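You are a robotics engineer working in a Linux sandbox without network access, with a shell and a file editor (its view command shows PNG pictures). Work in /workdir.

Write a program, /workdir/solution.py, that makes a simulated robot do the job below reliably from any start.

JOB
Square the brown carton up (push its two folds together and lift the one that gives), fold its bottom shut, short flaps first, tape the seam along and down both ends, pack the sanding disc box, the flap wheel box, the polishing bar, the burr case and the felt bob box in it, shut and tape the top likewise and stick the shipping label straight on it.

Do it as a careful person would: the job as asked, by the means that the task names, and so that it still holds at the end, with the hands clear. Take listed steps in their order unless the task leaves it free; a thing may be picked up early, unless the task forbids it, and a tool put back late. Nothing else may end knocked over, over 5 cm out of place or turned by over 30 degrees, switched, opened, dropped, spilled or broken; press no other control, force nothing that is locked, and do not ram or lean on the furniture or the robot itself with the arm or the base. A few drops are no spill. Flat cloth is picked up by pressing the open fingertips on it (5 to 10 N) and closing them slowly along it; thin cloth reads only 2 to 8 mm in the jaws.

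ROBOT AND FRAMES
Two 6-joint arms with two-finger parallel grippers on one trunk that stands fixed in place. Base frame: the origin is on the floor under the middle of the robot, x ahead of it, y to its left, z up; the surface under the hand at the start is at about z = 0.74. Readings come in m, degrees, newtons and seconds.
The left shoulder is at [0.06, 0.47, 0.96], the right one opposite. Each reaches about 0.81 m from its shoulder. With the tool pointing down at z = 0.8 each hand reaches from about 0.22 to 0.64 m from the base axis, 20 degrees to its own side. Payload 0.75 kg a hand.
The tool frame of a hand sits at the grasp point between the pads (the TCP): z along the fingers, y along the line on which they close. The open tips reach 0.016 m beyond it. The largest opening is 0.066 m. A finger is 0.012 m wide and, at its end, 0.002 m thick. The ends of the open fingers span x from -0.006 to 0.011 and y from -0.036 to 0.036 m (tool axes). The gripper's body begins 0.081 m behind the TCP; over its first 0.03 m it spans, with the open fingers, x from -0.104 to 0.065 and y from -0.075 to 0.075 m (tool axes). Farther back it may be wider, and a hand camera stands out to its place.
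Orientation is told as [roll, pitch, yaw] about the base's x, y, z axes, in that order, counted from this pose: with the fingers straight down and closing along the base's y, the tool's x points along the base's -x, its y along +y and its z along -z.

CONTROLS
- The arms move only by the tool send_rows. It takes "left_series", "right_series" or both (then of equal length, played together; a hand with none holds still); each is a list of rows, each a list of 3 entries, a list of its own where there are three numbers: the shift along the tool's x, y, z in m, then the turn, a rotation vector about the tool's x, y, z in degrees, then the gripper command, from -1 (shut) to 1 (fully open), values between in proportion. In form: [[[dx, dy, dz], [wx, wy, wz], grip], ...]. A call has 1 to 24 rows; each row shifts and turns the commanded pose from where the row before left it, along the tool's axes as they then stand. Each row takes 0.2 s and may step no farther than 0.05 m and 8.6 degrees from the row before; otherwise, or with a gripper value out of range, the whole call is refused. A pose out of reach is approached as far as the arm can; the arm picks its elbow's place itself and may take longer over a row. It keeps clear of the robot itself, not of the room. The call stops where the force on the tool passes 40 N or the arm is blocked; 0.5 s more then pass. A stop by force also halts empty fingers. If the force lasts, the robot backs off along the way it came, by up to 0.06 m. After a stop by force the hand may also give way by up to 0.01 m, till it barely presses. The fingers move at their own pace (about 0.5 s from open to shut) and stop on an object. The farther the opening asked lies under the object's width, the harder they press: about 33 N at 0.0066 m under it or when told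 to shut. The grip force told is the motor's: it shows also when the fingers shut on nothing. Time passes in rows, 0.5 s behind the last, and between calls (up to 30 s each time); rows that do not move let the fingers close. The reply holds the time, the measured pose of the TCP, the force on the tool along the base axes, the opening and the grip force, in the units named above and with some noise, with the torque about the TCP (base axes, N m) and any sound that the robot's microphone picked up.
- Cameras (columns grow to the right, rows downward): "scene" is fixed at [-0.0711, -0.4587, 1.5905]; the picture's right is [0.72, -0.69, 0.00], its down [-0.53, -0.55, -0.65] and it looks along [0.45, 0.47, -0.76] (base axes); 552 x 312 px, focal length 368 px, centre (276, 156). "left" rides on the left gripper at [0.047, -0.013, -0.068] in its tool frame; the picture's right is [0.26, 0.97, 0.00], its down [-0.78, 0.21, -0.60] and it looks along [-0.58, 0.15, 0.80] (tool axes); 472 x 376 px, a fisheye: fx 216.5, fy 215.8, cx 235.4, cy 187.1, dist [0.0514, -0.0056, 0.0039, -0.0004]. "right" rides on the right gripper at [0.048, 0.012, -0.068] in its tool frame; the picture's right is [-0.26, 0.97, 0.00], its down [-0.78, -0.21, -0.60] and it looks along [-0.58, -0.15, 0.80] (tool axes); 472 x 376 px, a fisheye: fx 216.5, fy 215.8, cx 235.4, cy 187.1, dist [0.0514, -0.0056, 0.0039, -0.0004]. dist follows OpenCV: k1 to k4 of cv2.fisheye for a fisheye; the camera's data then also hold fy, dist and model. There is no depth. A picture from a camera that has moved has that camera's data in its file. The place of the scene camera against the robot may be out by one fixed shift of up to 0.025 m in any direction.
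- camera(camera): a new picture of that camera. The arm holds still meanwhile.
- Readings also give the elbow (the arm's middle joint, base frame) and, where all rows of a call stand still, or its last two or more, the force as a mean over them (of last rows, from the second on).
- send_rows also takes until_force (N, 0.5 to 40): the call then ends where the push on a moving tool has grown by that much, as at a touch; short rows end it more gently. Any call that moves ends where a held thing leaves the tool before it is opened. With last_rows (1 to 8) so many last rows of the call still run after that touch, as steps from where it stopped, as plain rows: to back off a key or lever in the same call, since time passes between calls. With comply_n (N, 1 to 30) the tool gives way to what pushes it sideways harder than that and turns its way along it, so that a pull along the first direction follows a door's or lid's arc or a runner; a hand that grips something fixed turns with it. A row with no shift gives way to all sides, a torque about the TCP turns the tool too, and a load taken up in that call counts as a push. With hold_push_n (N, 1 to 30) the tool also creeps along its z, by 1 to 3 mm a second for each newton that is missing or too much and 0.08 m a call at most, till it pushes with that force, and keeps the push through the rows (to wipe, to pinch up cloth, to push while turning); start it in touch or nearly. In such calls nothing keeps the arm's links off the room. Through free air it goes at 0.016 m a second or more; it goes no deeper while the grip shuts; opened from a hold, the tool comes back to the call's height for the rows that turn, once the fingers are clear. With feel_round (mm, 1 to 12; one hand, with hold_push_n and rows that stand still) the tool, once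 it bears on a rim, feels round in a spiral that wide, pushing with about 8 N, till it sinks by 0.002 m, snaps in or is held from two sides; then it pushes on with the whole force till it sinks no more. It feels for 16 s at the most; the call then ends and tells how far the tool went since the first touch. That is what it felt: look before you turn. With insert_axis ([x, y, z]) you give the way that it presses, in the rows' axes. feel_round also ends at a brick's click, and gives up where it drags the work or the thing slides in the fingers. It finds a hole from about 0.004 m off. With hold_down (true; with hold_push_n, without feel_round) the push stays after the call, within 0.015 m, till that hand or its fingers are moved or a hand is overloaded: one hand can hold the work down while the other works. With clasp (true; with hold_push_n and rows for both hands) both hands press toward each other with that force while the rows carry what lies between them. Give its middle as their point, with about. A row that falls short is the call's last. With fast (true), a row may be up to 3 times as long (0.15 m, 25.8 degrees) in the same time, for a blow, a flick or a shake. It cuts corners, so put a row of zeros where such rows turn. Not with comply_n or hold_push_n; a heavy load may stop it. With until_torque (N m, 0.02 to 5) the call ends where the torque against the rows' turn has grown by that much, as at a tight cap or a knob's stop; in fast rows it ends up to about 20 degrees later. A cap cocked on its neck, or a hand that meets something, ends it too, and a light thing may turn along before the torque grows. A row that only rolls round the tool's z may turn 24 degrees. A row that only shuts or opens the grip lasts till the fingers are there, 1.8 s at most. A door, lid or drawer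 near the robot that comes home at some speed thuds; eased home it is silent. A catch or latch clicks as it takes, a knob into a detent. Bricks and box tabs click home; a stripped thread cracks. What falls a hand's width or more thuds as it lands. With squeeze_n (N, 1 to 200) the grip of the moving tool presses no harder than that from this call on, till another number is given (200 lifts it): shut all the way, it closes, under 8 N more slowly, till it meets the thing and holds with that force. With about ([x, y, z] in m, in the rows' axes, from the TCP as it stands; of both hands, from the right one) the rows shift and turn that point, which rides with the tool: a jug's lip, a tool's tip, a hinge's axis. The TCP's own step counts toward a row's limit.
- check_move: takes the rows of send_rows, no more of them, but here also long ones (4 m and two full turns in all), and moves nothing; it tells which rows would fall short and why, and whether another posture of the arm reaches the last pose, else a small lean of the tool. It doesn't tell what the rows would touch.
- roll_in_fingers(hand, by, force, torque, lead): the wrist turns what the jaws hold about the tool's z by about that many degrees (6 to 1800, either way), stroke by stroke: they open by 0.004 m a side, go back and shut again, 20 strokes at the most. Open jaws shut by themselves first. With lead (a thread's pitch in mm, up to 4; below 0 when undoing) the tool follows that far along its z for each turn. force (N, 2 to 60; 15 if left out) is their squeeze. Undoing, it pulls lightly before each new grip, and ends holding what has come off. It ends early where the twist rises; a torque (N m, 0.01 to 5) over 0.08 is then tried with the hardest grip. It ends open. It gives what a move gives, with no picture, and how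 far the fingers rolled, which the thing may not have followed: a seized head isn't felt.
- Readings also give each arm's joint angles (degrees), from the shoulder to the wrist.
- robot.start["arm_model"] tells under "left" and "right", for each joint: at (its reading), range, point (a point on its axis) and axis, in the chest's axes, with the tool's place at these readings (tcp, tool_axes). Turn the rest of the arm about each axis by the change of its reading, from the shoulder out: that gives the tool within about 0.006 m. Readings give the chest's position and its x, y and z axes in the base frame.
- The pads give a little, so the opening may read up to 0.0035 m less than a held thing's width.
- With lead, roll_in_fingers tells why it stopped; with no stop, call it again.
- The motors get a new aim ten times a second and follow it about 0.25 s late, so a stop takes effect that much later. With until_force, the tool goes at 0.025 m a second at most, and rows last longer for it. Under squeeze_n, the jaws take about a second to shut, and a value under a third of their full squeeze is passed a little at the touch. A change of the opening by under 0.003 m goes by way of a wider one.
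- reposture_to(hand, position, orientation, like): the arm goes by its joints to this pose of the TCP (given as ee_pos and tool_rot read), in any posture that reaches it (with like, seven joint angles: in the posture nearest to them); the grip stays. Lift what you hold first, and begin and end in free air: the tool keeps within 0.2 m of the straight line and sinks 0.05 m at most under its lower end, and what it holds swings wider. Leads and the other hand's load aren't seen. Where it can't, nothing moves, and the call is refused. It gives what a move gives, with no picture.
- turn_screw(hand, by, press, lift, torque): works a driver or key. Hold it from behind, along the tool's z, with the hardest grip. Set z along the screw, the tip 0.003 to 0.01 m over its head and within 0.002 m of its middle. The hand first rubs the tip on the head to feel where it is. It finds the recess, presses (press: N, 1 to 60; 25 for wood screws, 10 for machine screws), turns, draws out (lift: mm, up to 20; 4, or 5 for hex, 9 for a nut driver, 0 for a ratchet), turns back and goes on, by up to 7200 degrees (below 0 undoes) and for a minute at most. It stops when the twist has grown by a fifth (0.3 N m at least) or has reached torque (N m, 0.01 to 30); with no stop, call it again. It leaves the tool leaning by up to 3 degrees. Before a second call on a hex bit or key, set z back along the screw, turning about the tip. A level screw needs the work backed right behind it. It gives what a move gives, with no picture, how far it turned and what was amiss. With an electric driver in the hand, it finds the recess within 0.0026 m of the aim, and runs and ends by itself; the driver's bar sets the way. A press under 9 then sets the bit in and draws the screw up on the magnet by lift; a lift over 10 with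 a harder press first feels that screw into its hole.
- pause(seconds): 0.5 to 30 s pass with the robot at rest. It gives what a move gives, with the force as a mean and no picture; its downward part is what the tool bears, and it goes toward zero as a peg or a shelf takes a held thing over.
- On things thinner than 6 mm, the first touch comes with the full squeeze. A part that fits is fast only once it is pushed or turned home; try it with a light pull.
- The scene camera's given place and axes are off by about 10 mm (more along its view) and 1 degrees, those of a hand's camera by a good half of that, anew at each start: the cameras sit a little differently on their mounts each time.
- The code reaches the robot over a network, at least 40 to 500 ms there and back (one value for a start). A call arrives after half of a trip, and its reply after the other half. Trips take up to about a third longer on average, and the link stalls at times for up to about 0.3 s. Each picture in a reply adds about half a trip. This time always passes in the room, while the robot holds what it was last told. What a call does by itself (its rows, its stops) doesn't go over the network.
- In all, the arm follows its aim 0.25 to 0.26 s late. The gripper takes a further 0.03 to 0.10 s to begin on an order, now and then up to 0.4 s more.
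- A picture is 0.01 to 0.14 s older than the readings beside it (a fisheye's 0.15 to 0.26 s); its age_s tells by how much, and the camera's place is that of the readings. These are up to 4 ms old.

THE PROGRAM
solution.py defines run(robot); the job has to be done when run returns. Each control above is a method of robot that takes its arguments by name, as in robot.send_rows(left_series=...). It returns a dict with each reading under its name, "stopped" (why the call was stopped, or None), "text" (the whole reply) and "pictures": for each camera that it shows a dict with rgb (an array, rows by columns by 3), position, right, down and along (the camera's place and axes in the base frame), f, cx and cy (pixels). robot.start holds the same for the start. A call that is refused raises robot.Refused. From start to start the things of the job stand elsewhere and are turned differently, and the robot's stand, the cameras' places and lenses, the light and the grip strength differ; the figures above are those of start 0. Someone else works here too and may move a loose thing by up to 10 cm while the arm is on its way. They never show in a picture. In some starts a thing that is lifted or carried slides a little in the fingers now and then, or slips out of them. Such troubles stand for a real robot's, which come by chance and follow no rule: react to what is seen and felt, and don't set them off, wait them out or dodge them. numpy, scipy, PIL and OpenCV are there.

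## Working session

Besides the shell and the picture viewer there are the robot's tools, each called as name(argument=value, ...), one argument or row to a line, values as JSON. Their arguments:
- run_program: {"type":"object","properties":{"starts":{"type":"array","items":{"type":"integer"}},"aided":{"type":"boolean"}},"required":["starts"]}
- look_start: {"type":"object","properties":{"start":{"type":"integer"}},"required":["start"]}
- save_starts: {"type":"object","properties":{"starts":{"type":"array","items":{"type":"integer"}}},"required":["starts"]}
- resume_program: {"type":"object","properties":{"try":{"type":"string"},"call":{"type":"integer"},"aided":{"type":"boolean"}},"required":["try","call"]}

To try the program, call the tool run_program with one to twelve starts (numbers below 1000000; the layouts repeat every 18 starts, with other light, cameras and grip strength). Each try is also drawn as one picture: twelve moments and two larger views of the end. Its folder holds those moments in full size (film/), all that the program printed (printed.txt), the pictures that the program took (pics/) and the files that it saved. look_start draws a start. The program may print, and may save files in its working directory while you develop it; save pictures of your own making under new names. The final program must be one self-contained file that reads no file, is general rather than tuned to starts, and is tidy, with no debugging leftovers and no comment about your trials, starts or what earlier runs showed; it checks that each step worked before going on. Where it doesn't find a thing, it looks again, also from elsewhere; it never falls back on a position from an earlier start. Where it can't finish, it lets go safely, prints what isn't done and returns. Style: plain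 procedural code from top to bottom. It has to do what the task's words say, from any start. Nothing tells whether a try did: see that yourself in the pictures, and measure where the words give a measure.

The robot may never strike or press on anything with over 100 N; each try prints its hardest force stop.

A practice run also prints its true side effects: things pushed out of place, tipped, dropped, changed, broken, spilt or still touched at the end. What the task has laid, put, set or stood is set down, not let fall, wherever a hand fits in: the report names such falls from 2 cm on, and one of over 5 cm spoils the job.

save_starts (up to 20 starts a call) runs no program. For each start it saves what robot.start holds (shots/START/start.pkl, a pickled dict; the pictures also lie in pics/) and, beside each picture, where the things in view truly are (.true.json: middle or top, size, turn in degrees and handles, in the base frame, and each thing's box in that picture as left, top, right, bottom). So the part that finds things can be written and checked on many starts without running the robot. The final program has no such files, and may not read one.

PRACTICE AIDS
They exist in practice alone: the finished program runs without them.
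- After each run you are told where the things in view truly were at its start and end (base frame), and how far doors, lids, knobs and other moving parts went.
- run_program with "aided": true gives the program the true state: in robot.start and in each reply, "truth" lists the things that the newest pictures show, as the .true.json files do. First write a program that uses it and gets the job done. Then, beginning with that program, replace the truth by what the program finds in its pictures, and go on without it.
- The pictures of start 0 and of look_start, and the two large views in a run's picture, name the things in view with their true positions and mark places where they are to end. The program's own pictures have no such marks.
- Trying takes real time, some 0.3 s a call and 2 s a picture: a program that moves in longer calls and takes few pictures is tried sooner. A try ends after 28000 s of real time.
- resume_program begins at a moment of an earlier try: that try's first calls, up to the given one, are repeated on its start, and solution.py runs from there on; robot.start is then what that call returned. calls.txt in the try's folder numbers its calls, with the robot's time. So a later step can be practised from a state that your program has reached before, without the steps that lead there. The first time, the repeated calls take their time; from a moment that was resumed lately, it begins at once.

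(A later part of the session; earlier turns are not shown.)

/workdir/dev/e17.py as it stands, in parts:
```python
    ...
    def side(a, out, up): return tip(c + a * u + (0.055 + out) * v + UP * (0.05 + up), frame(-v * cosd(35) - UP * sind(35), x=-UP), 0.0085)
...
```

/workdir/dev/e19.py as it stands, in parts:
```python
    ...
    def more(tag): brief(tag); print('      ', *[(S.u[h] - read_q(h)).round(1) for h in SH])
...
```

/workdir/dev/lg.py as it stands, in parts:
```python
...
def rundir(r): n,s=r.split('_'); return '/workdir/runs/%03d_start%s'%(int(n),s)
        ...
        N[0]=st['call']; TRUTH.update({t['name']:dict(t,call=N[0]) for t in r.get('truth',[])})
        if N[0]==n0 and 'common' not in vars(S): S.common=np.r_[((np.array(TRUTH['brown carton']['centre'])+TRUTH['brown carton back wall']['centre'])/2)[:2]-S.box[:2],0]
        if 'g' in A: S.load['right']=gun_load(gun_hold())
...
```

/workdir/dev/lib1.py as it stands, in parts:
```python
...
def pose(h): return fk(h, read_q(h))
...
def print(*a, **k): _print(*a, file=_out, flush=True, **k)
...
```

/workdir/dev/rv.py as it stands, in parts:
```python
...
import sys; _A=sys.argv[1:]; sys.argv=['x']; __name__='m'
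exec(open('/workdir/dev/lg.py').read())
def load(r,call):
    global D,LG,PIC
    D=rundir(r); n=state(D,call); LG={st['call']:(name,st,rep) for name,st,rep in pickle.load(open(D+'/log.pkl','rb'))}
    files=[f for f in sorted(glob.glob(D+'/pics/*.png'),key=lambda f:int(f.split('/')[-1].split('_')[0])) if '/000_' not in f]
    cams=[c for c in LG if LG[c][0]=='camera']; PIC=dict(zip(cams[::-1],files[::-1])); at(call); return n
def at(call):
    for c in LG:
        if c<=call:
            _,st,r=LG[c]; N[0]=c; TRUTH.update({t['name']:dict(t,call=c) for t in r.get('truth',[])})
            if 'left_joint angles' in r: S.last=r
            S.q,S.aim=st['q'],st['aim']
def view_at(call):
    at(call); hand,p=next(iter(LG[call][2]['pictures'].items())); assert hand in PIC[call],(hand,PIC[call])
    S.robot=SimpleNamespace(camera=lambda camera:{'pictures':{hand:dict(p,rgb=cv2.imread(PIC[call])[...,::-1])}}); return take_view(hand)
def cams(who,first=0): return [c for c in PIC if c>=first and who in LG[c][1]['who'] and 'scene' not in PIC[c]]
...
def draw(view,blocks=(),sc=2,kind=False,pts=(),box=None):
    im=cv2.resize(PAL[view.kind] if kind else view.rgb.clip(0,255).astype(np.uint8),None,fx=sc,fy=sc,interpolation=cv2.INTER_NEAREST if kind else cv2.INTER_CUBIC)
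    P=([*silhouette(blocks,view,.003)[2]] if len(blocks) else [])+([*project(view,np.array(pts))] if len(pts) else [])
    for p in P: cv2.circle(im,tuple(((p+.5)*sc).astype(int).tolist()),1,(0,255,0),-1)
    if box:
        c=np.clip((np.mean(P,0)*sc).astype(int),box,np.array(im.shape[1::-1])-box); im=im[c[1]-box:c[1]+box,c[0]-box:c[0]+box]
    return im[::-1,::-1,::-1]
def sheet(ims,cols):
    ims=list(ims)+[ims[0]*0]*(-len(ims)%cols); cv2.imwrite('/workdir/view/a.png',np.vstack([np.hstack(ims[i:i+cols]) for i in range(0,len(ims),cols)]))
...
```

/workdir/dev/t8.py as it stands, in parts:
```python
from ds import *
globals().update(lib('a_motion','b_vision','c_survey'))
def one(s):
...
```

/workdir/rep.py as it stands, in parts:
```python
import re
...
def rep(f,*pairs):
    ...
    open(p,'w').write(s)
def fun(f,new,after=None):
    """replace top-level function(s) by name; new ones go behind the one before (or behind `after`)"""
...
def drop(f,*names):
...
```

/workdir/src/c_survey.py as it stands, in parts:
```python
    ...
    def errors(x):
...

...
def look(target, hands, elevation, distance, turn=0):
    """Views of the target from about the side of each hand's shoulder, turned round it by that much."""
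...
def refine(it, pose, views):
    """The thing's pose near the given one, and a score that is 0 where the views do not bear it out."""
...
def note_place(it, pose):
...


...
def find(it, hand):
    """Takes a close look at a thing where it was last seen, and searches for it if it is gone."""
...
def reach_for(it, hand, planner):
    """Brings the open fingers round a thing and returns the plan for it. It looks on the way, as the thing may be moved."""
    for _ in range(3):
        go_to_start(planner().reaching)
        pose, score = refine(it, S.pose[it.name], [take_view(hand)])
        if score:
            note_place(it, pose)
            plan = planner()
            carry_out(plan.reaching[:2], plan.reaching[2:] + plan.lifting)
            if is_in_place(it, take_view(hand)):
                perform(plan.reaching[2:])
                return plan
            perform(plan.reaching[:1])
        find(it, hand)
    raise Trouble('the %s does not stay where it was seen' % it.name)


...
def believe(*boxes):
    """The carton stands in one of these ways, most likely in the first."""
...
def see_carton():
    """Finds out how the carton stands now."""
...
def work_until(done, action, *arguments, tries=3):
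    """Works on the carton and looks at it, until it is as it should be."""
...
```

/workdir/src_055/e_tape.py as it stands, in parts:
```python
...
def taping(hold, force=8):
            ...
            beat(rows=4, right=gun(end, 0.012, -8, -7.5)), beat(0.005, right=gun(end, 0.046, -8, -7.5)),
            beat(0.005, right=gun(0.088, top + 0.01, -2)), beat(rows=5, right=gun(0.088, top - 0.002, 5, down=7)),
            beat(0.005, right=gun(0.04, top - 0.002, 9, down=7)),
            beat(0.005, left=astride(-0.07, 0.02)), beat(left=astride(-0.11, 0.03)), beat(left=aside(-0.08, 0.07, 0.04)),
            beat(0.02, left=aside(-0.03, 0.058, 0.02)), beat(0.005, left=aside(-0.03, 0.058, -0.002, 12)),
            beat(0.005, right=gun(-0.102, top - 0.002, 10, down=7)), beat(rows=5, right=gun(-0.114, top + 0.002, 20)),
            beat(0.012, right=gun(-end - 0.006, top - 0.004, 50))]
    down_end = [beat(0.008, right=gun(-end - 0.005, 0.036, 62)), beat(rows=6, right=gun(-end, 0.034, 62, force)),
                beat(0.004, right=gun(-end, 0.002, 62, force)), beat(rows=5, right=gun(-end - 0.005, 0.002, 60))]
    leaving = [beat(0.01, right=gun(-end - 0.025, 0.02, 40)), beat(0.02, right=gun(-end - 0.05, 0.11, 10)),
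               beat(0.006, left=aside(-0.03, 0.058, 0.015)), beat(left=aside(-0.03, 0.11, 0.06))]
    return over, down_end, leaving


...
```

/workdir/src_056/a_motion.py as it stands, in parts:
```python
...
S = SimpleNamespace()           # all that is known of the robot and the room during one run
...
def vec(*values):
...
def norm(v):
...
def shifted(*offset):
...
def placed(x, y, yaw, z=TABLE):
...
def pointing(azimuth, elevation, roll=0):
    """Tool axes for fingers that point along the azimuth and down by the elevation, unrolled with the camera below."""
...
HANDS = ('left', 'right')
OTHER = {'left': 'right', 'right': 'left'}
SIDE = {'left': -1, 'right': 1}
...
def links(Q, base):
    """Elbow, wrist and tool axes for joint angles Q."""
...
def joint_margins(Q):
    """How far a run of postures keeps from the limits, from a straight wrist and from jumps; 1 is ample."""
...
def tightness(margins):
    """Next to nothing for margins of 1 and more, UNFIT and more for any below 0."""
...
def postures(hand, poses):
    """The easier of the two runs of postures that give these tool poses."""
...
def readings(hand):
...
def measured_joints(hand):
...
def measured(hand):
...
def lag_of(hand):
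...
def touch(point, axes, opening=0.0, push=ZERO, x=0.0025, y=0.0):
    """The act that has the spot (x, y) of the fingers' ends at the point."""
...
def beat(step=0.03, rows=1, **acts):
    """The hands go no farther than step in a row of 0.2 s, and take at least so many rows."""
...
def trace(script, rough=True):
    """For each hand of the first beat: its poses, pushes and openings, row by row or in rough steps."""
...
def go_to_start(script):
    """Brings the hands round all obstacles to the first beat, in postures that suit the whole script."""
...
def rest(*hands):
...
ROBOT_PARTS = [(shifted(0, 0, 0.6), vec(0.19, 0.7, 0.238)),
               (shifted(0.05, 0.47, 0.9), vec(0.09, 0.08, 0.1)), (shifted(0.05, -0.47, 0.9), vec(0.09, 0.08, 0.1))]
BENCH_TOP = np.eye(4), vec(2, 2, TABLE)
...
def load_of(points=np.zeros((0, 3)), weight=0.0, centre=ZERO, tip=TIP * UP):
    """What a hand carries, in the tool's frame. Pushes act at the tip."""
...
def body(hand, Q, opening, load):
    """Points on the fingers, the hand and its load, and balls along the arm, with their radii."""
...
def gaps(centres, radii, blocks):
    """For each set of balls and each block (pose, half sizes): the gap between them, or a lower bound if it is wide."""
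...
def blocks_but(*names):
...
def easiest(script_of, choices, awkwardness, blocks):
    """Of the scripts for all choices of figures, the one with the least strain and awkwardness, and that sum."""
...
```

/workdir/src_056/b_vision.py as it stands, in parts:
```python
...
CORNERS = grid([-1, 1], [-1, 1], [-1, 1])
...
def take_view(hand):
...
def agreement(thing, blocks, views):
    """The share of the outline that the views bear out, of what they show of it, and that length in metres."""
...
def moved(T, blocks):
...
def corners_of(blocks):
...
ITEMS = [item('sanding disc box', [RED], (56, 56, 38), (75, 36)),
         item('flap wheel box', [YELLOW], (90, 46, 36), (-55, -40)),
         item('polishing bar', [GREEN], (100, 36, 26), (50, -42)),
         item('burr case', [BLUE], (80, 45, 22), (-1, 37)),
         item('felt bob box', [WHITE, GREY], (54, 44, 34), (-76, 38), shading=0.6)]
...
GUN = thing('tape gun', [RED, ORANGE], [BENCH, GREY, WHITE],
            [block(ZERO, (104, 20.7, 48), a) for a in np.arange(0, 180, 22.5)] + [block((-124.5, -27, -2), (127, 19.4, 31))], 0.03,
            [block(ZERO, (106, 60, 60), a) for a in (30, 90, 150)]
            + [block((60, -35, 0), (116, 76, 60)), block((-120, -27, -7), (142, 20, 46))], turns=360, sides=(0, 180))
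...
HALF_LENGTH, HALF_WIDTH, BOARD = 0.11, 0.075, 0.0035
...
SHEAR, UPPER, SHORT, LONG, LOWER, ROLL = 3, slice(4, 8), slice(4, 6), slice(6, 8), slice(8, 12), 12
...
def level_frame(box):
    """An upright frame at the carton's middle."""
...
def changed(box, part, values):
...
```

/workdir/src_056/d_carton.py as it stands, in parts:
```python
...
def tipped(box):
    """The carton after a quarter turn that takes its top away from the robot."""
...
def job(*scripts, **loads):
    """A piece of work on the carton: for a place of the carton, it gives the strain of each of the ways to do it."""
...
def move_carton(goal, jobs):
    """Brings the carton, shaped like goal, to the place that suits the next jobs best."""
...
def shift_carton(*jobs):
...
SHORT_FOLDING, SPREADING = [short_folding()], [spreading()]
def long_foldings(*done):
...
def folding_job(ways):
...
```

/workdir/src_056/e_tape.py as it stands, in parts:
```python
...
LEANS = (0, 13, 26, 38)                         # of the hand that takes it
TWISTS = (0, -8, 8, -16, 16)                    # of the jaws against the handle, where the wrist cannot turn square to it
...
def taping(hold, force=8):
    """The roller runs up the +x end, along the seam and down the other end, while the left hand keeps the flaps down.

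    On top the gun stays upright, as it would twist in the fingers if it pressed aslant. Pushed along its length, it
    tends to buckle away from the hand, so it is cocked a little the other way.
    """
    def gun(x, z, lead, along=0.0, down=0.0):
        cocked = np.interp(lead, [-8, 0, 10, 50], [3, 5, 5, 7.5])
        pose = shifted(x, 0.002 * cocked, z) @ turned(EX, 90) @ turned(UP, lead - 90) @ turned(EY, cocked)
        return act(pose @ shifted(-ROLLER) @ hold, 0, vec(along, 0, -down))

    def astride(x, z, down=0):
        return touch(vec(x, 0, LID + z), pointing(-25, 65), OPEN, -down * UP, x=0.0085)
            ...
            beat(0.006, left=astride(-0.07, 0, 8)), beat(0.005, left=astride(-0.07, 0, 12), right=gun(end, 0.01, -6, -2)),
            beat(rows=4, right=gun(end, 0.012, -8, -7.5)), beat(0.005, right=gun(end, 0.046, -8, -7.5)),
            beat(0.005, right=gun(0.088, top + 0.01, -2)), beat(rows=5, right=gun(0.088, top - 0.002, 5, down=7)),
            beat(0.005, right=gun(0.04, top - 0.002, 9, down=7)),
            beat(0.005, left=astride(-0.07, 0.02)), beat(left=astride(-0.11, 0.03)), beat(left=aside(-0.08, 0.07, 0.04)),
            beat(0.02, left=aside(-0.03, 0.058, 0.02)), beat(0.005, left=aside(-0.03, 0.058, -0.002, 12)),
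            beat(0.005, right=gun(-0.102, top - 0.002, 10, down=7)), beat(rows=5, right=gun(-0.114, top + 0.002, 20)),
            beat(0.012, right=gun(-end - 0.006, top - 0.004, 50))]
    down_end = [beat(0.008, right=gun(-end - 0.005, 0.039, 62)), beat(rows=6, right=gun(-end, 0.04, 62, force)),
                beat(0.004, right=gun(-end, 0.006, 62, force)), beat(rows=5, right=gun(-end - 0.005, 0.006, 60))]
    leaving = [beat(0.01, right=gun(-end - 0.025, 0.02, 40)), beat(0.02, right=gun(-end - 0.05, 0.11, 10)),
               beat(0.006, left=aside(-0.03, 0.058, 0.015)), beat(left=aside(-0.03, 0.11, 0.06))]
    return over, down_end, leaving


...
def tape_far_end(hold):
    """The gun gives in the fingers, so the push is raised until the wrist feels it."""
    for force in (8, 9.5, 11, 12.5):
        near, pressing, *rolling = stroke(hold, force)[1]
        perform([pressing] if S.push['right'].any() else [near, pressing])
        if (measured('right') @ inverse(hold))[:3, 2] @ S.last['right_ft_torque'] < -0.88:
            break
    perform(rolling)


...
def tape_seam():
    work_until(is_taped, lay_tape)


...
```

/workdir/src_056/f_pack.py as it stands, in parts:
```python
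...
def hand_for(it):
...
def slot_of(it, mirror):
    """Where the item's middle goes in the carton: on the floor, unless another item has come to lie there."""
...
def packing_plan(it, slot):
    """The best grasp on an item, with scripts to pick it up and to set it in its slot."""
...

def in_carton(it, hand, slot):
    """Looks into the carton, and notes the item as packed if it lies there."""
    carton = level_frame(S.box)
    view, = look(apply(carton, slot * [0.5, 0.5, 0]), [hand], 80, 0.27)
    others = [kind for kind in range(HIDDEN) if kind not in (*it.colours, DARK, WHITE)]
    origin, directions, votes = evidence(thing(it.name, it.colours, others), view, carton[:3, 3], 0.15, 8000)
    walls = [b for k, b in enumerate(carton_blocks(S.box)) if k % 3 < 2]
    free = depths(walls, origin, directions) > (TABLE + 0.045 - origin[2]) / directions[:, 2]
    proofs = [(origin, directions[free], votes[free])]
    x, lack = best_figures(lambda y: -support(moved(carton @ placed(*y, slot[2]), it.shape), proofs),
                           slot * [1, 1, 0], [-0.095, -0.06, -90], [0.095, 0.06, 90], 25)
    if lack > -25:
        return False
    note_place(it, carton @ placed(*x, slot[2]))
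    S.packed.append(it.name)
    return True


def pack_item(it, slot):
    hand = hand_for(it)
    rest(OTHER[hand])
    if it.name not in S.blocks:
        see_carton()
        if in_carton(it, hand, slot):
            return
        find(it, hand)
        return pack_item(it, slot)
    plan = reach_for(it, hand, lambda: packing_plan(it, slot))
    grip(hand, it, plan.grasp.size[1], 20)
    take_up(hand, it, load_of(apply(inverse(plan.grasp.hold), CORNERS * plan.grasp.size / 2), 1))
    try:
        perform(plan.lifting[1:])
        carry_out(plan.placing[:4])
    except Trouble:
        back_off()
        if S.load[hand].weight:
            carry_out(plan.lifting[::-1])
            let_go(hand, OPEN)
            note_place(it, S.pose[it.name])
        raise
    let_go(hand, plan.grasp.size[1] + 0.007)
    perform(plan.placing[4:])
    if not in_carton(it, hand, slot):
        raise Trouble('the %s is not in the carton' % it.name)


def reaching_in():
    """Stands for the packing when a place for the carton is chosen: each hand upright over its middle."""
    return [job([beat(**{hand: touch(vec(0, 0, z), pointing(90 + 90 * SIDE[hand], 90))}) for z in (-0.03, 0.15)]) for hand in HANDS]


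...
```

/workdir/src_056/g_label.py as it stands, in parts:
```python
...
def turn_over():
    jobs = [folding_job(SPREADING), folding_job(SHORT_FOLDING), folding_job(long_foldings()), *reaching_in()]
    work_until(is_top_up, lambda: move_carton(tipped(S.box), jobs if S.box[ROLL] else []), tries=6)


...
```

```bash
cd /workdir && sed -n '/^340 /,/^440 /p' runs/056_start28/out.txt | cut -c1-150 | sed 's/| (.*//' | grep -v agreement | head -40; cat > /tmp/v.py <<'E'
load('56_28',280); cs=[c for c in sorted(cams('reach_for',280)) if 'find' not in LG[c][1]['who']]; print(cs)
ims=[]
for c,it,p in ((286,ITEMS[1],placed(.319,.416,45,.758)),(298,ITEMS[1],placed(.319,.416,45,.758)),(cs[-5],ITEMS[2],None),(cs[-1],ITEMS[2],None)):
    load('56_28',c); v=view_at(c); p=S.pose[it.name] if p is None else p; P,s=refine(it,p,[v]); print(c,agreement(it,moved(P,it.shape),[v]))
    ims+=[draw(v,moved(P,it.shape),2,box=130),draw(v,moved(P,it.shape),2,kind=True,box=130)]
sheet(ims,4)
E
python dev/rv.py /tmp/v.py
```

```text
340 t1067    place flap wheel box [0.319 0.416 0.758] 45 err [ 0.2 -3.3  0. ] -1.0 tilt 0
340 t1067 TROUBLE the flap wheel box does not stay where it was seen ['run', 'pack', 'insist', 'pack_item', 'reach_for']
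346 t1079    place flap wheel box [0.318 0.415 0.758] 45 err [-0.9 -4.3  0. ] -0.9 tilt 0
348 t1083    reach_for l err[0 0 0] F[2 0 3] w63.6 |  
350 t1086    reach_for l err[ 0 -1  1] F[1 1 2] w63.6 |  
352 t1090    pack_item l err[ 0 -2 -1] F[ 0  0 -5] w45.4 
354 t1097    pack_item l err[-2  0  0] F[ 2 -2  1] w45.4 |  
355 t1100    pack_item l err[-2  0  0] F[1 0 1] w45.4 
357 t1105    pack_item l err[ 1  0 -2] F[-1  0 -3] w53.4 
359 t1108    place flap wheel box [0.382 0.054 0.767] -79 err [-5.6 -2.8  2. ] 0.9 tilt 0
365 t1121  SEEN (428.4 11.1) yaw -77.7 wall 90 up[  3   5 -41 -40] low[90 90 90 90] roll 0 cpu 13
365 t1121  TRUE (433.0 16.0 790) yaw -77.3 tilt 90 wall 89.8 b[89 89 90? 90?] t[0 -1 -39 -36]
370 t1143    place polishing bar [0.557 0.133 0.753] 9 err [-3.7 -6.2  0. ] -1.5 tilt 0
374 t1156    place polishing bar [0.557 0.132 0.753] 10 err [-3.5 -7.4  0. ] 0.3 tilt 0
378 t1168    place polishing bar [0.558 0.131 0.753] 10 err [-3.4 -7.5  0. ] 0.1 tilt 0
378 t1168 TROUBLE the polishing bar does not stay where it was seen ['run', 'pack', 'insist', 'pack_item', 'reach_for']
386 t1186    place polishing bar [0.557 0.133 0.753] 9 err [-3.8 -6.3  0. ] -1.2 tilt 0
390 t1198    place polishing bar [0.558 0.132 0.753] 9 err [-3.2 -6.7  0. ] -0.9 tilt 0
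394 t1207    place polishing bar [0.558 0.131 0.753] 11 err [-2.8 -7.8  0. ] 0.8 tilt 0
394 t1207 TROUBLE the polishing bar does not stay where it was seen ['run', 'pack', 'insist', 'pack_item', 'reach_for']
402 t1225    place polishing bar [0.558 0.132 0.753] 10 err [-3.3 -7.4  0. ] -0.2 tilt 0
406 t1237    place polishing bar [0.558 0.132 0.753] 9 err [-3.  -7.1  0. ] -0.5 tilt 0
430 t1282    place polishing bar [0.565 0.131 0.753] 14 err [-1.5 -8.1  0. ] 1.2 tilt 0
432 t1286    place polishing bar [0.564 0.141 0.753] -4 err [-2.5  2.4  0. ] -17.0 tilt 0
432 t1286 TROUBLE the polishing bar does not stay where it was seen ['run', 'pack', 'insist', 'pack_item', 'reach_for']
466 t1346 TROUBLE the polishing bar is not to be found ['insist', 'pack_item', 'reach_for', 'find', 'search_for']
494 t1397    place polishing bar [0.571 0.131 0.753] 18 err [-2.1 -9.   0. ] 1.5 tilt 0
524 t1451 TROUBLE the polishing bar is not to be found ['insist', 'pack_item', 'reach_for', 'find', 'search_for']
527 t1456 END FAILED in 8: the polishing bar is not to be found cpu 236
[286, 290, 298, 302, 306, 314, 318, 322, 330, 334, 338, 346, 349, 368, 372, 376, 384, 388, 392, 400, 404, 408, 438, 472]
286 (np.float64(0.6129032258064516), np.float64(0.095))
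298 (np.float64(0.625), np.float64(0.1))
400 (np.float64(1.0), np.float64(0.05))
472 (np.float64(0.15789473684210525), np.float64(0.03))
```

View /workdir/view/a.png

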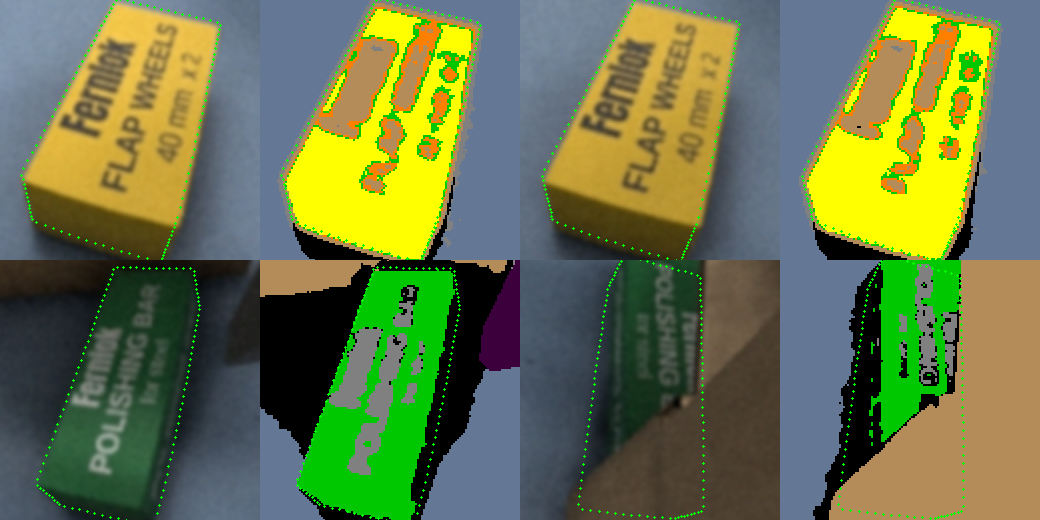

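```bash
cd /workdir && cat > /tmp/e.py <<'E'
import sys; sys.path.insert(0,'/workdir'); sys.path.insert(0,'/workdir/dev')
from rep import *
rep('c_survey',"""    for _ in range(3):
        go_to_start(planner().reaching)
        pose, score = refine(it, S.pose[it.name], [take_view(hand)])
        if score:
            note_place(it, pose)
            plan""","""    for looks in range(3):
        go_to_start(planner().reaching)
        pose, score = refine(it, S.pose[it.name], [take_view(hand)])
        if score:
            note_place(it, pose)
        if score or looks:
            plan""")
rep('e_tape',"""        cocked = np.interp(lead, [-8, 0, 10, 50], [3, 5, 5, 7.5])
        pose = shifted(x, 0.002 * cocked, z)""","""        cocked, y = (np.interp(lead, [-8, 0, 10, 50], values) for values in ([3, 2, 2, 4], [0.006, 0.012, 0.012, 0.018]))
        pose = shifted(x, y, z)""",
"""Pushed along its length, it
    tends to buckle away from the hand, so it is cocked a little the other way.""","""Pushed along its length, it
    gives way sideways, so it is cocked and set a little to the other side.""",
"gun(-end - 0.005, 0.039, 62)), beat(rows=6, right=gun(-end, 0.04, 62, force))","gun(-end - 0.005, 0.035, 62)), beat(rows=6, right=gun(-end, 0.035, 62, force))",
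"gun(-end, 0.006, 62, force)), beat(rows=5, right=gun(-end - 0.005, 0.006, 60))","gun(-end, 0.002, 62, force)), beat(rows=5, right=gun(-end - 0.005, 0.002, 60))",
"work_until(is_taped, lay_tape)","work_until(is_taped, lay_tape, tries=5)",
"for force in (8, 9.5, 11, 12.5):","for force in (8, 9.5, 11):")
fun('f_pack','''def packing_jobs():
    """Each hand has to reach into the carton, and its spread flaps have to leave room for the hands at the items."""
    def room(station):
        spread = [(station, vec(HALF_LENGTH + 0.01, HALF_WIDTH + 0.05, 0.1) + 0.02)]
        return [sum(tightness(gaps(corners[None], 0, spread)[0] / 0.03) - 0.07 for corners in items)]

    items = [corners_of(S.blocks[it.name]) for it in ITEMS if it.name not in S.packed]
    return [room, *(job([beat(**{hand: touch(vec(0, 0, z), pointing(90 + 90 * SIDE[hand], 90))}) for z in (-0.03, 0.15)])
                    for hand in HANDS)]
''',after='in_carton')
drop('f_pack','reaching_in')
rep('f_pack',"""    hand = hand_for(it)
    rest(OTHER[hand])
    if it.name not in S.blocks:
        see_carton()
        if in_carton(it, hand, slot):
            return
        find(it, hand)
        return pack_item(it, slot)
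    plan =""","""    if it.name not in S.blocks:
        see_carton()
        if in_carton(it, hand_for(it), slot):
            return
        find(it, hand_for(it))
    shift_carton(*packing_jobs())
    hand = hand_for(it)
    rest(OTHER[hand])
    plan =""",
"""    carton = level_frame(S.box)
    view, = look(""","""    carton = level_frame(S.box)
    rest(OTHER[hand])
    view, = look(""")
rep('g_label',"""    jobs = [folding_job(SPREADING), folding_job(SHORT_FOLDING), folding_job(long_foldings()), *reaching_in()]
""","""    jobs = [folding_job(SPREADING), *packing_jobs(), *(if_possible(folding_job(ways)) for ways in (SHORT_FOLDING, long_foldings()))]
""")
fun('d_carton','''def if_possible(task):
    """A later job, for which the carton may also be shifted once more."""
    return lambda station: [*task(station), 2.5]
''',after='job')
E
python /tmp/e.py; cat > /tmp/v.py <<'E'
import time
def work(script,goal,later=()): believe(goal)
_g=good_figures
def good_figures(*a):
    r=_g(*a); print(' least %.1f'%r[1],end=''); return r
for r in R_:
    d=rundir(r); L=open(d+'/out.txt').read().split('\n'); i=[k for k,l in enumerate(L) if 'STEP 6' in l][0]
    c=int([l for l in L[i:] if 'SEEN' in l and 'roll 90' in l or 'STEP 7' in l][0].split()[0]); load(r,c)
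    if not S.box[ROLL]: load(r,int(L[i].split()[0])); believe(changed(tipped(S.box),slice(3),[.42,0,-75]))
    jobs = [folding_job(SPREADING), *packing_jobs(), *(if_possible(folding_job(ways)) for ways in (SHORT_FOLDING, long_foldings()))]
    t=time.time(); print(r,end=''); move_carton(tipped(S.box),jobs); believe(changed(S.box,LONG,-39))
    print(' %ds'%(time.time()-t),S.box[:3].round(2),np.round([min(j(level_frame(S.box))) for j in jobs],1),min((np.round([packing_plan(it,slot_of(it,m)).cost for it in ITEMS],1) for m in CORNERS[::2,:2]),key=sum),flush=True)
E
(python dev/rv.py "R_='56_28 56_25 56_13 56_22'.split()" /tmp/v.py > /tmp/a.txt &  python dev/rv.py "R_='56_16 55_2 55_30 55_33'.split()" /tmp/v.py; wait; cat /tmp/a.txt)
```

```text
56_16 least 5.9 108s [  0.35  -0.   -88.01] [ 0.4 -0.   0.5  0.5  0.1  2.5] [4.4 3.6 3.4 4.  3.5]
55_2 least 7.5 55s [  0.37  -0.   -85.89] [ 0.4 -0.   1.3  1.2  0.1  2.5] [7.6 3.8 4.1 2.6 3.3]
55_30 least 4.5 47s [  0.35  -0.   -89.97] [ 0.4 -0.   0.5  0.4  0.1  2.5] [3.8 3.5 3.  2.5 3.5]
55_33 least 7.0 85s [  0.35  -0.   -87.54] [ 0.4 -0.   0.4  0.5  0.1  2.5] [3.8 4.1 2.9 2.9 3.6]
56_28 least 5.7 109s [  0.35  -0.   -88.07] [0.4 0.4 0.4 0.4 0.1 2.5] [3.8 3.5 5.  2.7 3.4]
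56_25 least 4.3 40s [  0.35   0.   -87.93] [ 0.4 -0.   0.4  0.4  0.1  2.5] [3.8 3.2 4.1 2.7 3.5]
56_13 least 5.7 80s [  0.35   0.   -84.79] [ 0.4 -0.1  0.5  0.6  0.1  2.5] [4.5 5.5 2.9 3.  3.4]
56_22 least 4.4 34s [  0.35   0.   -89.98] [ 0.4 -0.   0.4  0.4  0.1  2.5] [3.9 3.5 3.1 2.5 3.5]
```

```bash
cd /workdir && python dev/lg.py 56_26 243 248 | cut -c1-220; sed -n '/STEP 6/,/STEP 7/p' runs/056_start26/out.txt | grep -e SEEN -e TRUE | cut -c1-120;  python dev/lg.py 56_16 102 107 | cut -c1-220; sed -n '/^186 /,/^199 /p' runs/056_start22/out.txt | grep -e place -e TROUBLE -e SEEN| cut -c1-120; grep "place tape" runs/056_start22/out.txt | head -4
```

```text
243 769.5 travel l err[-1 -1 -2] F[-1  7 -2] w12.2 r err[ 2 -1 -3] F[2 1 1] w11.8 | (406.5 -66.5 864) yaw -31.9 tilt 90 wall 89.2 b[90 90 90 90] t[0 0 0? 1?] 
244 771.1 move_carton l err[-1  1  1] F[ 0 -2  3] w12.2 r err[ 0  1 -1] F[2 0 1] w11.8 | (406.5 -66.5 864) yaw -31.9 tilt 90 wall 89.2 b[90 90 90 90] t[0 0 0? 1] 
245 776.6 move_carton l err[2 0 0] F[-3  7 -4] w12.2 r err[ 1 -3 -3] F[ 2 -8 -4] w11.8 | (402.0 -45.0 864)? yaw -70.1 tilt 90 wall 89.2 b[90 90 90 90] t[0 0 0? 1] 
246 780.9 move_carton l err[ 13 -13  66] F[ 3 -1  6] w11.0 r err[ 2 14 55] F[ 4 -1  7] w11.2 | (413.5 -36.5 863)? yaw -71.4 tilt 91 wall 89.2 b[90 90 90 90] t[0 0 0? 1] 
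247 783.0 wait l err[ 0  0 -1] F[ 5 -4  5] w7.8 r err[1 0 1] F[4 0 6] w11.6 | (413.0 -36.5 863)? yaw -71.4 tilt 91 wall 89.2 b[90 90 90 90] t[0 0 0? 1?] 
248 785.3 back_off l err[-1  1  6] F[-1  0 -4] w11.8 r err[ 1 -1 -1] F[4 2 0] w11.8 | (450.0 -45.5 864) yaw -71.4 tilt 90 wall 89.2 b[90 90 90 90] t[0 0 0? 1?] 
256 t798  SEEN (442.6 -49.8) yaw -71.2 wall 92 up[82 90 90 91] low[ 0  0  1 -2] roll 0 cpu 9
256 t798  TRUE (450.0 -45.5 864) yaw -71.4 tilt 90 wall 89.2 b[90 90 90 90] t[0? 0 0? -4?]
271 t853  SEEN (469.9 26.6) yaw -84.8 wall 91 up[ 0  4 -2  5] low[90 90 90 90] roll 90 cpu 7
271 t853  TRUE (498.5 3.5 880)? yaw -84.3 tilt 180 wall 89.2 b[89 89 90? 90] t[0 0 0? -4]
288 t922  SEEN (366.0 -1.6) yaw -84.5 wall 92 up[ 4 10  1  1] low[90 90 90 90] roll 0 cpu 6
288 t922  TRUE (370.5 1.5 790) yaw -84.3 tilt 90 wall 89.2 b[89 89? 90? 90?] t[0 0 6 -4]
102 248.8 stay l err[ 2  1 -1] F[ 1 -1  2] w0.0 r err[ 0  0 -1] F[0 0 0] w66.0 | (338.0 19.0 746) yaw -84.3 tilt 0 wall 2.0 b[0? 0 0 0] t[0 0 0 0?] 
103 250.7 open_carton l err[ 1  5 -1] F[-3  2  2] w0.0 r err[1 0 1] F[0 2 2] w66.0 | (338.0 19.0 746) yaw -84.3 tilt 0 wall 2.0 b[0? 0 0 0] t[0 0 0? 0?] 
104 252.3 open_carton l err[0 0 2] F[-10  16  23] w0.0 r err[ 1 -2  1] F[-2 -2 13] w65.5 | (338.0 19.0 746) yaw -84.3 tilt 0 wall 2.0 b[0? 0 0 0] t[0 0? 0? 0?] 
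105 253.8 open_carton l err[1 0 2] F[-10  17  26] w0.0 r err[ 0 -2 -2] F[ 0  0 -3] w66.0 | (338.0 19.0 746) yaw -84.3 tilt 0 wall 2.0 b[0? 0 0 0] t[0 0? 0? 0?] 
106 256.2 open_carton l err[ 3 -2  2] F[-1  3  6] w0.0 r err[ 2 -3  0] F[-1 -4  0] w66.0 | (340.5 21.0 746) yaw -84.9 tilt 0 wall 2.0 b[0? 0 0 0] t[0 0? 0? 0?] 
107 258.4 wait l err[0 0 0] F[1 1 3] w0.0 r err[0 0 0] F[-2 -2  1] w66.0 | (341.0 21.0 746) yaw -84.9 tilt 0 wall 2.0 b[0? 0 0 0] t[0 0? 0? 0?] 
80 t164    place tape gun [ 0.589 -0.182  0.77 ] 16
152 t478    place tape gun [ 0.59  -0.182  0.77 ] 15
155 t487    place tape gun [ 0.588 -0.181  0.77 ] 16
182 t571    place tape gun [ 0.588 -0.181  0.77 ] 16
```

```bash
cd /workdir && cat > dev/gap.py <<'E'
def near(r,calls,hand='left'):
    load(r,calls[0])
    for c in calls:
        at(c); q=measured_joints(hand); C,R=body(hand,q[None],LG[c][2][hand+'_grip_width'],load_of()); out=[]
        for name,bl in [('robot%d'%i,[b]) for i,b in enumerate(ROBOT_PARTS)]+list(S.blocks.items())+[('table',[BENCH_TOP])]:
            g=[gaps(C[:,i:i+1],R[i],bl).min() for i in range(len(R))]; i=int(np.argmin(g))
            if g[i]<.03: out.append('%s %.0f(#%d)'%(name,g[i]*1000,i))
        print(c,q.round(),(measured_joints(hand)-S.q[hand]).round(1),measured(hand)[:3,3].round(3),'wrist',links(q,S.base[hand])[1].round(3),S.last[hand+'_ft_force'],S.last[hand+'_ft_torque'],out)
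E
python dev/rv.py dev/gap.py "print(len(FINGERS),len(HAND_BODY)); near('56_16',[102,103,104,105]); near('55_16',[96,97,98]); near('56_26',[245,246])"; ls runs/056_start26/film runs/056_start16/film | tr '\n' ' '; grep -n "^24[56]" runs/056_start26/calls.txt | cut -c1-300
```

```text
26 32
102 [-36.   7. 134. -46.  32.   4.] [ 0.2  0.2 -0.   0.2 -0.2 -0.1] [0.288 0.214 0.843] wrist [0.292 0.304 1.021] [1.3, -1.1, 1.8] [0.03, 0.09, -0.05] []
103 [-36.  22. 135. -71.  23.  33.] [ 0.7 -0.1  0.2  1.4 -0.  -0.8] [0.288 0.217 0.766] wrist [0.292 0.307 0.945] [-2.7, 1.6, 2.3] [-0.06, 0.12, -0.1] ['carton 8(#0)', 'label 9(#35)', 'sanding disc box 24(#44)', 'table 11(#1)']
104 [-36.  24. 135. -77.  23.  40.] [-0.2 -0.5  0.   0.9 -0.3 -0.1] [0.287 0.212 0.756] wrist [0.29  0.303 0.934] [-10.1, 15.6, 23.1] [0.24, 0.19, -0.15] ['carton 3(#0)', 'label 7(#35)', 'sanding disc box 13(#44)', 'table 1(#3)']
105 [-36.  24. 135. -77.  23.  40.] [-0.1 -0.5  0.   0.9 -0.3 -0.1] [0.287 0.213 0.756] wrist [0.29  0.303 0.934] [-10.5, 16.6, 25.9] [0.25, 0.23, -0.17] ['carton 3(#0)', 'label 7(#35)', 'sanding disc box 13(#44)', 'table 1(#3)']
96 [-33.  23. 133. 116. -27.  32.] [ 0.4 -0.2  0.3  1.3 -0.5 -0.8] [0.295 0.221 0.767] wrist [0.309 0.31  0.945] [-2.0, 2.0, 2.7] [-0.04, 0.11, -0.06] ['robot0 10(#46)', 'carton 8(#3)', 'label 3(#54)', 'sanding disc box 24(#26)', 'table 12(#2)']
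97 [-34.  25. 132. 111. -26.  38.] [ 0.  -0.3 -0.1  0.6 -0.1 -0.4] [0.298 0.217 0.756] wrist [0.309 0.307 0.934] [-7.8, 11.7, 16.2] [0.07, 0.17, -0.12] ['robot0 7(#48)', 'carton 3(#3)', 'label 6(#55)', 'sanding disc box 12(#26)', 'table 1(#0)']
98 [-34.  25. 132. 111. -26.  38.] [ 0.  -0.3 -0.1  0.6 -0.1 -0.3] [0.298 0.217 0.756] wrist [0.309 0.307 0.934] [-9.7, 14.8, 23.5] [0.15, 0.09, -0.08] ['robot0 7(#48)', 'carton 3(#3)', 'label 7(#55)', 'sanding disc box 12(#26)', 'table 1(#0)']
245 [-60.  18. 100.  20.  32.   1.] [ 0.   0.1 -0.   1.  -0.1 -0.6] [0.346 0.041 0.913] wrist [0.264 0.11  1.082] [-2.7, 7.4, -3.9] [-0.09, -0.04, 0.0] ['carton -18(#0)']
246 [-32.  43.  71. -64.  83.  45.] [ 0.1 -4.9 -3.1 -2.9  1.5 -3.5] [0.4   0.05  0.926] wrist [0.505 0.195 1.014] [2.8, -1.1, 5.6] [-0.05, 0.07, 0.0] ['carton 4(#0)']
runs/056_start16/film: 00_0s.png 01_39s.png 02_75s.png 03_132s.png 04_217s.png 05_332s.png 06_499s.png 07_721s.png 08_944s.png 09_1168s.png 10_1394s.png 11_1567s.png  runs/056_start26/film: 00_0s.png 01_44s.png 02_79s.png 03_124s.png 04_210s.png 05_332s.png 06_542s.png 07_764s.png 08_1042s.png 09_1218s.png 10_1439s.png 11_1690s.png 245:245 776.6 s send_rows
246:246 780.9 s send_rows
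```

```bash
cd /workdir && cat > /tmp/v.py <<'E'
for r,cs in (('56_16',range(101,106)),('56_25',range(83,100))):
    load(r,cs[0])
    for c in cs:
        if 'open_carton' not in LG[c][1]['who'] or 'left_ft_force' not in LG[c][2] or 'travel' in LG[c][1]['who']: continue
        at(c); st=LG[c][1]; print(r,c,'q',S.q['left'].round(),'aim-read',(S.aim['left']-readings('left')).round(1),'bias',st['bias']['left'].round(1),'way',st['way']['left'].round(),'F',S.last['left_ft_force'],'push',st['push']['left'].round(), (lag_of('left')*1000).round())
    print(S.errors['left'].round(3))
import re
for d in sorted(glob.glob('/workdir/runs/05[56]_start*')):
    L=[re.search(r'l err\[[^]]*\] F\[([^]]*)\]',l) for l in open(d+'/out.txt') if 'open_carton l' in l]
    print(d[-11:],[int(norm(vec(*m[1].split()))) for m in L])
E
python dev/rv.py /tmp/v.py | sed 's/\[ */[/g; s/  */ /g; s/\. / /g; s/\.\]/]/g'
```

```text
56_16 103 q [-36 22 135 -72 23 34] aim-read [-0.5 0.2 -0.4 -1.8 -0.5 1.1] bias [0.1 0.2 0.1 -0.2 -0.3 0.2] way [1 1 0 -1 -1 1] F [-2.7, 1.6, 2.3] push [0 0 0] [1 5 -1]
56_16 104 q [-36 24 135 -78 23 40] aim-read [-0.1 0.9 -0.8 -1.9 -0.3 1 ] bias [-0.4 0.3 -0.1 -0.9 -0.3 0.8] way [1 1 -1 -1 -1 1] F [-10.1, 15.6, 23.1] push [0 0 -2] [0 -0 2]
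56_16 105 q [-36 24 135 -78 23 40] aim-read [-0.2 0.9 -0.8 -1.9 -0.3 1 ] bias [-0.4 0.3 -0.1 -0.9 -0.3 0.8] way [1 1 -1 -1 -1 1] F [-10.5, 16.6, 25.9] push [0 0 -2] [1 0 2]
[1.435 0.341 0.128 -3.322 0.234 0.055 0.001 0.002 0.003 0 -0.001 -0.002 -1.023 -0.163 -0.115]
56_25 90 q [-29 23 139 -98 28 57] aim-read [-0.1 0.4 -0.6 -1.1 0.5 1.2] bias [-0 0.1 0.1 -0 -0.3 -0.1] way [1 1 -1 -1 1 1] F [-2.1, 1.7, 2.5] push [0 0 0] [3 2 1]
56_25 91 q [-29 26 138 -103 28 63] aim-read [-0.3 0.5 -0.5 -0.9 -0.3 0.4] bias [-0.2 0.4 0.2 -0.7 0.1 0.6] way [1 1 -1 -1 1 1] F [-4.0, 5.3, 10.5] push [0 0 -2] [-0 0 0]
56_25 92 q [-29 26 138 -103 28 63] aim-read [-0.4 0.5 -0.4 -1.3 -0.4 0.7] bias [-0.2 0.4 0.2 -0.7 0.1 0.6] way [1 1 -1 -1 1 1] F [-6.4, 8.4, 17.2] push [0 0 -2] [0 0 1]
56_25 93 q [-29 26 138 -103 28 63] aim-read [-1.7 -0.3 -1.3 -1.1 1.4 -0.4] bias [-0.2 0.4 0.2 -0.7 0.1 0.6] way [1 1 -1 -1 1 1] F [-6.2, 26.9, 6.2] push [0 -16 -2] [3 -1 1]
56_25 94 q [-29 26 138 -103 28 63] aim-read [-1 -0 -0.5 -0.9 0.7 0.6] bias [-0.2 0.4 0.2 -0.7 0.1 0.6] way [1 1 -1 -1 1 1] F [-3.2, 11.9, 9.3] push [0 -8 -2] [4 -1 0]
56_25 95 q [-42 30 128 -114 28 59] aim-read [-0.2 -0.4 0.1 -1 0.6 0.2] bias [-0.2 0.4 0.2 -0.7 0.1 0.6] way [1 -1 -1 1 1 -1] F [0.0, 3.6, 0.7] push [0 0 0] [-1 2 -5]
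56_25 96 q [-12 -11 139 -47 49 11] aim-read [0.2 -1.4 -0.9 0.4 0.1 -0.8] bias [-0.2 0.4 0.2 -0.7 0.1 0.6] way [1 -1 -1 1 1 -1] F [0.9, -1.7, -3.9] push [0 0 0] [-3 -2 -1]
56_25 97 q [-12 -11 139 -47 49 11] aim-read [0.2 -1.1 -0.8 -0.5 0.1 0.6] bias [-0.2 0.4 0.2 -0.7 0.1 0.6] way [1 -1 -1 1 1 -1] F [1.0, 0.3, -3.2] push [0 0 0] [-2 -1 -0]
56_25 98 q [-12 -11 139 -47 49 11] aim-read [0.2 -0.8 -0.5 -0.4 0.1 0.3] bias [-0.2 0.4 0.2 -0.7 0.1 0.6] way [1 -1 -1 1 1 -1] F [1.8, -1.4, -0.7] push [0 0 0] [-0 -1 3]
56_25 99 q [-12 -11 139 -47 49 11] aim-read [0.1 -0.7 -0.5 -0.3 0 0.3] bias [-0.2 0.4 0.2 -0.7 0.1 0.6] way [1 -1 -1 1 1 -1] F [1.7, -1.5, -1.8] push [0 0 0] [-0 -1 3]
[-1.015 0.604 -0.3 2.451 -0.967 1.816 -0.001 -0.001 0.002 -0.004 0.001 -0.003 -0.015 -0.302 -0.16 ]
055_start11 [3, 17, 24, 13, 3]
055_start13 [1, 3, 5, 18, 25, 10, 4]
055_start14 [4, 25, 28, 18, 3]
055_start16 [3, 2, 4, 21, 2, 23, 30, 18, 4, 28, 33, 37, 2, 32, 34, 36, 3]
/055_start2 [2, 4, 4, 12, 21, 10, 3]
/055_start3 [2, 3, 4, 29, 28, 14, 1]
055_start30 [2, 4, 5, 21, 29, 22, 3]
055_start33 [1, 3, 2, 11, 26, 15, 3]
/055_start5 [2, 3, 3, 11, 24, 13, 3]
/055_start9 [2, 4, 5, 14, 28, 13, 3]
056_start13 [2, 3, 3, 20, 26, 15, 2]
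056_start16 [2, 2, 4, 29, 4, 31, 35, 22, 4]
056_start19 [2, 3, 3, 13, 22, 11, 2]
056_start22 [4, 17, 26, 14, 3]
056_start25 [3, 2, 3, 11, 28, 15, 3]
056_start26 [1, 19, 24, 15, 4]
056_start28 [4, 20, 27, 15, 3]
056_start36 [3, 3, 1, 13, 25, 12, 4]
/056_start5 [2, 4, 1, 9, 22, 11, 3]
/056_start9 [2, 2, 3, 21, 24, 15, 4]
```

```bash
cd /workdir && cat > /tmp/v.py <<'E'
load('56_26',243)
def work(script,goal,later=()):
    global SC; SC=script; print(goal.round(2))
move_carton(tipped(S.box),[])
for h,(poses,_,op) in trace(SC[1:],False).items():
    Q=postures(h,poses)
    print(h,[Q[i].round() for i in (24,48)],LG[245][1]['q'][h].round(),LG[246][1]['q'][h].round())
    if h=='left':
      for i in range(26,50,3):
        C,R=body(h,Q[i:i+1],op[i],load_of())
        print(i,Q[i].round(),poses[i][:3,3].round(3),[(n,int(1000*gaps(C,R,b).min())) for n,b in S.blocks.items() if n!='carton' and gaps(C,R,b).min()<.039])
print(S.blocks.get('leaflet'))
print({k:v for k,v in LG[246][2].items() if k not in('truth','pictures') and 'chest' not in k})
print([(t['name'],t.get('now'),t['centre']) for t in LG[246][2]['truth'] if 'carton' in t['name']])
E
python dev/rv.py /tmp/v.py | sed 's/\[ */[/g; s/  */ /g; s/\. / /g; s/\.\]/]/g; s/brown carton//g; s/array//g'
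```

```text
[0.42 -0.06 -71.34 0 0 0 0 0 90 90 90 90 90 ]
left [([-60., 18., 100., 19., 33., 2]), ([-31., 44., 76., -61., 83., 47])] [-60 18 100 19 33 2] [-32 48 74 -61 82 48]
26 [-53 19 95 -9 40 24] [0.35 0.043 0.929] []
29 [-44 25 87 -35 56 40] [0.363 0.047 0.928] []
32 [-37 34 80 -49 69 45] [0.375 0.051 0.91 ] []
35 [-34 42 75 -57 77 46] [0.384 0.054 0.888] []
38 [-32 48 71 -61 82 46] [0.389 0.056 0.87 ] []
41 [-32 49 71 -61 82 47] [0.389 0.056 0.862] []
44 [-32 49 73 -61 82 48] [0.388 0.061 0.86 ] []
47 [-31 46 75 -61 82 48] [0.385 0.069 0.874] []
right [([21., 16., 133., -57., -51., -44]), ([18., 37., 78., -136., -80., 80])] [21 16 133 -57 -51 -44] [19 39 80 -136 -77 78]
[(([[0.898, 0.042, 0.438, 0.916],
 [-0.037, 0.999, -0.018, 0.035],
 [-0.438, 0 , 0.899, 0.853],
 [0 , 0 , 0 , 1 ]]), ([0.06, 0.24, 0.16]))]
{'stopped': 'stopped in row 18 (left hand): the force on the tool passed its limit at 40 N (the readings are from after the stop); the commanded pose is now the measured one', 't': 780.9, 'left_ee_pos': [0.4098, 0.0508, 0.9324], 'left_tool_rot': [-63.8, -19.5, -42.8], 'left_ft_force': [2.8, -1.1, 5.6], 'left_ft_torque': [-0.05, 0.07, 0.0], 'left_grip_width': 0.011, 'left_grasp_force': 0.0, 'left_joint angles': [30.8, 43.4, 0.0, 70.5, 66.3, 82.6, -44.4], 'left_elbow': [0.274, 0.3421, 1.1368], 'right_ee_pos': [0.4449, -0.1757, 0.9149], 'right_tool_rot': [15.9, -44.4, 100.2], 'right_ft_force': [4.0, -0.9, 6.6], 'right_ft_torque': [0.04, 0.1, 0.11], 'right_grip_width': 0.0112, 'right_grasp_force': 0.0, 'right_joint angles': [20.4, 34.5, 0.0, 79.4, -134.2, -82.0, 80.2], 'right_elbow': [0.2649, -0.3939, 1.1739], "left joints allow a turn about the tool's z of": [130.0, -220.0], "right joints allow a turn about the tool's z of": [90.0, -250.0], 'stops so far': '1, the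 hardest at 40 N', 'stopped in row 18 (left hand)': 'the force on the tool passed its limit at 40 N (the readings are from after the stop); the commanded pose is now the measured one'}Traceback (most recent call last):
  File "/workdir/dev/rv.py", line 29, in <module>
    for a in _A: exec(open(a).read() if a.endswith('.py') else a)
                 ~~~~^^^^^^^^^^^^^^^^^^^^^^^^^^^^^^^^^^^^^^^^^^^^
  File "<string>", line 14, in <module>
KeyError: 'centre'
```

```bash
cd /workdir && grep -e "place tape" -e TROUBLE -e "STEP [56]" runs/056_start22/out.txt | cut -c1-100; python dev/top2.py 56_22 | cut -c1-220; cat > /tmp/v.py <<'E'
for c in (150,193):
    load('56_22',c); print(S.box[:3])
    for dx in (0,.01):
        place=shifted(dx,0,0)@S.pose[GUN.name]
        cost, script = easiest(partial(gun_lifting, place), [LEANS, TWISTS], [0.005, 0.06], blocks_but(GUN.name))
        poses,_,op=trace(script)['right']; Q=postures('right',poses); C,R=body('right',Q,op,load_of())
        print(cost,joint_margins(Q).round(1),[(n,int(1000*gaps(C,R,b).min()),gaps(C,R,b).min(1).argmin()) for n,b in S.blocks.items() if gaps(C,R,b).min()<.039])
E
python dev/rv.py /tmp/v.py
```

```text
80 t164    place tape gun [ 0.589 -0.182  0.77 ] 16
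143 t426 STEP 5 taping the bottom
152 t478    place tape gun [ 0.59  -0.182  0.77 ] 15
155 t487    place tape gun [ 0.588 -0.181  0.77 ] 16
182 t571    place tape gun [ 0.588 -0.181  0.77 ] 16
195 t600    place tape gun [ 0.603 -0.193  0.77 ] 142
195 t600 TROUBLE there is no room for the hand at the tape gun ['ready_gun', 'take_gun', 'reach_for'
200 t609    place tape gun [ 0.602 -0.192  0.77 ] 6
203 t617    place tape gun [ 0.601 -0.194  0.77 ] 6
232 t707    place tape gun [ 0.588 -0.181  0.77 ] 16
238 t727 STEP 6 turning it top up
407 t1299    place tape gun [ 0.605 -0.197  0.77 ] 5
410 t1307    place tape gun [ 0.604 -0.198  0.77 ] 5
439 t1398    place tape gun [ 0.588 -0.181  0.77 ] 16
56_22:168 g32 |124,6,37 t-2 p+5 M0.9R |90,2,63 t-2 p+3 M0.1R |52,-4,62 t0 p+2 M0.1R |-17,-5,62 t0 p+2 M0.1 |-116,-5,59 t1 p+0 M-0.3
56_22:216 g32 |128,6,38 t-3 p+6 M1.0R |79,2,62 t-4 p+0 M0.0R |44,1,63 t-3 p+0 M0.1R |-26,0,63 t-3 p+0 M0.1R |-116,-6,56 t0 p+0 M-0.4R |-124,-13,20 t0 p-7 M-0.9RR
56_22:423 g32 |124,7,32 t-3 p+6 M1.0R |78,0,60 t-3 p-0 M0.1R |45,-1,61 t-2 p-0 M0.0R |-29,-3,61 t-2 p-0 M-0.1R |-117,-6,56 t0 p-0 M-0.3R |-126,-15,19 t-1 p-8 M-1.0R
[  0.358  -0.042 -31.424]
0.6602261452387205 [ 9.   5.9  4.2 14.6  7.2  1.   0.8  3. ] [('carton', 12, np.int64(6)), ('tape gun', -9, np.int64(5))]
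0.5835115643722135 [ 9.   5.7  4.3 14.8  7.1  0.8  0.9  3. ] [('carton', 17, np.int64(2)), ('tape gun', -7, np.int64(5))]
[  0.358  -0.042 -31.45 ]
0.66197402057525 [ 9.   5.9  4.2 14.6  7.2  0.9  0.8  3. ] [('carton', 13, np.int64(6)), ('tape gun', -9, np.int64(4))]
0.5942234420833802 [ 9.   5.7  4.3 14.8  7.1  0.8  0.9  3. ] [('carton', 16, np.int64(2)), ('tape gun', -7, np.int64(5))]
```

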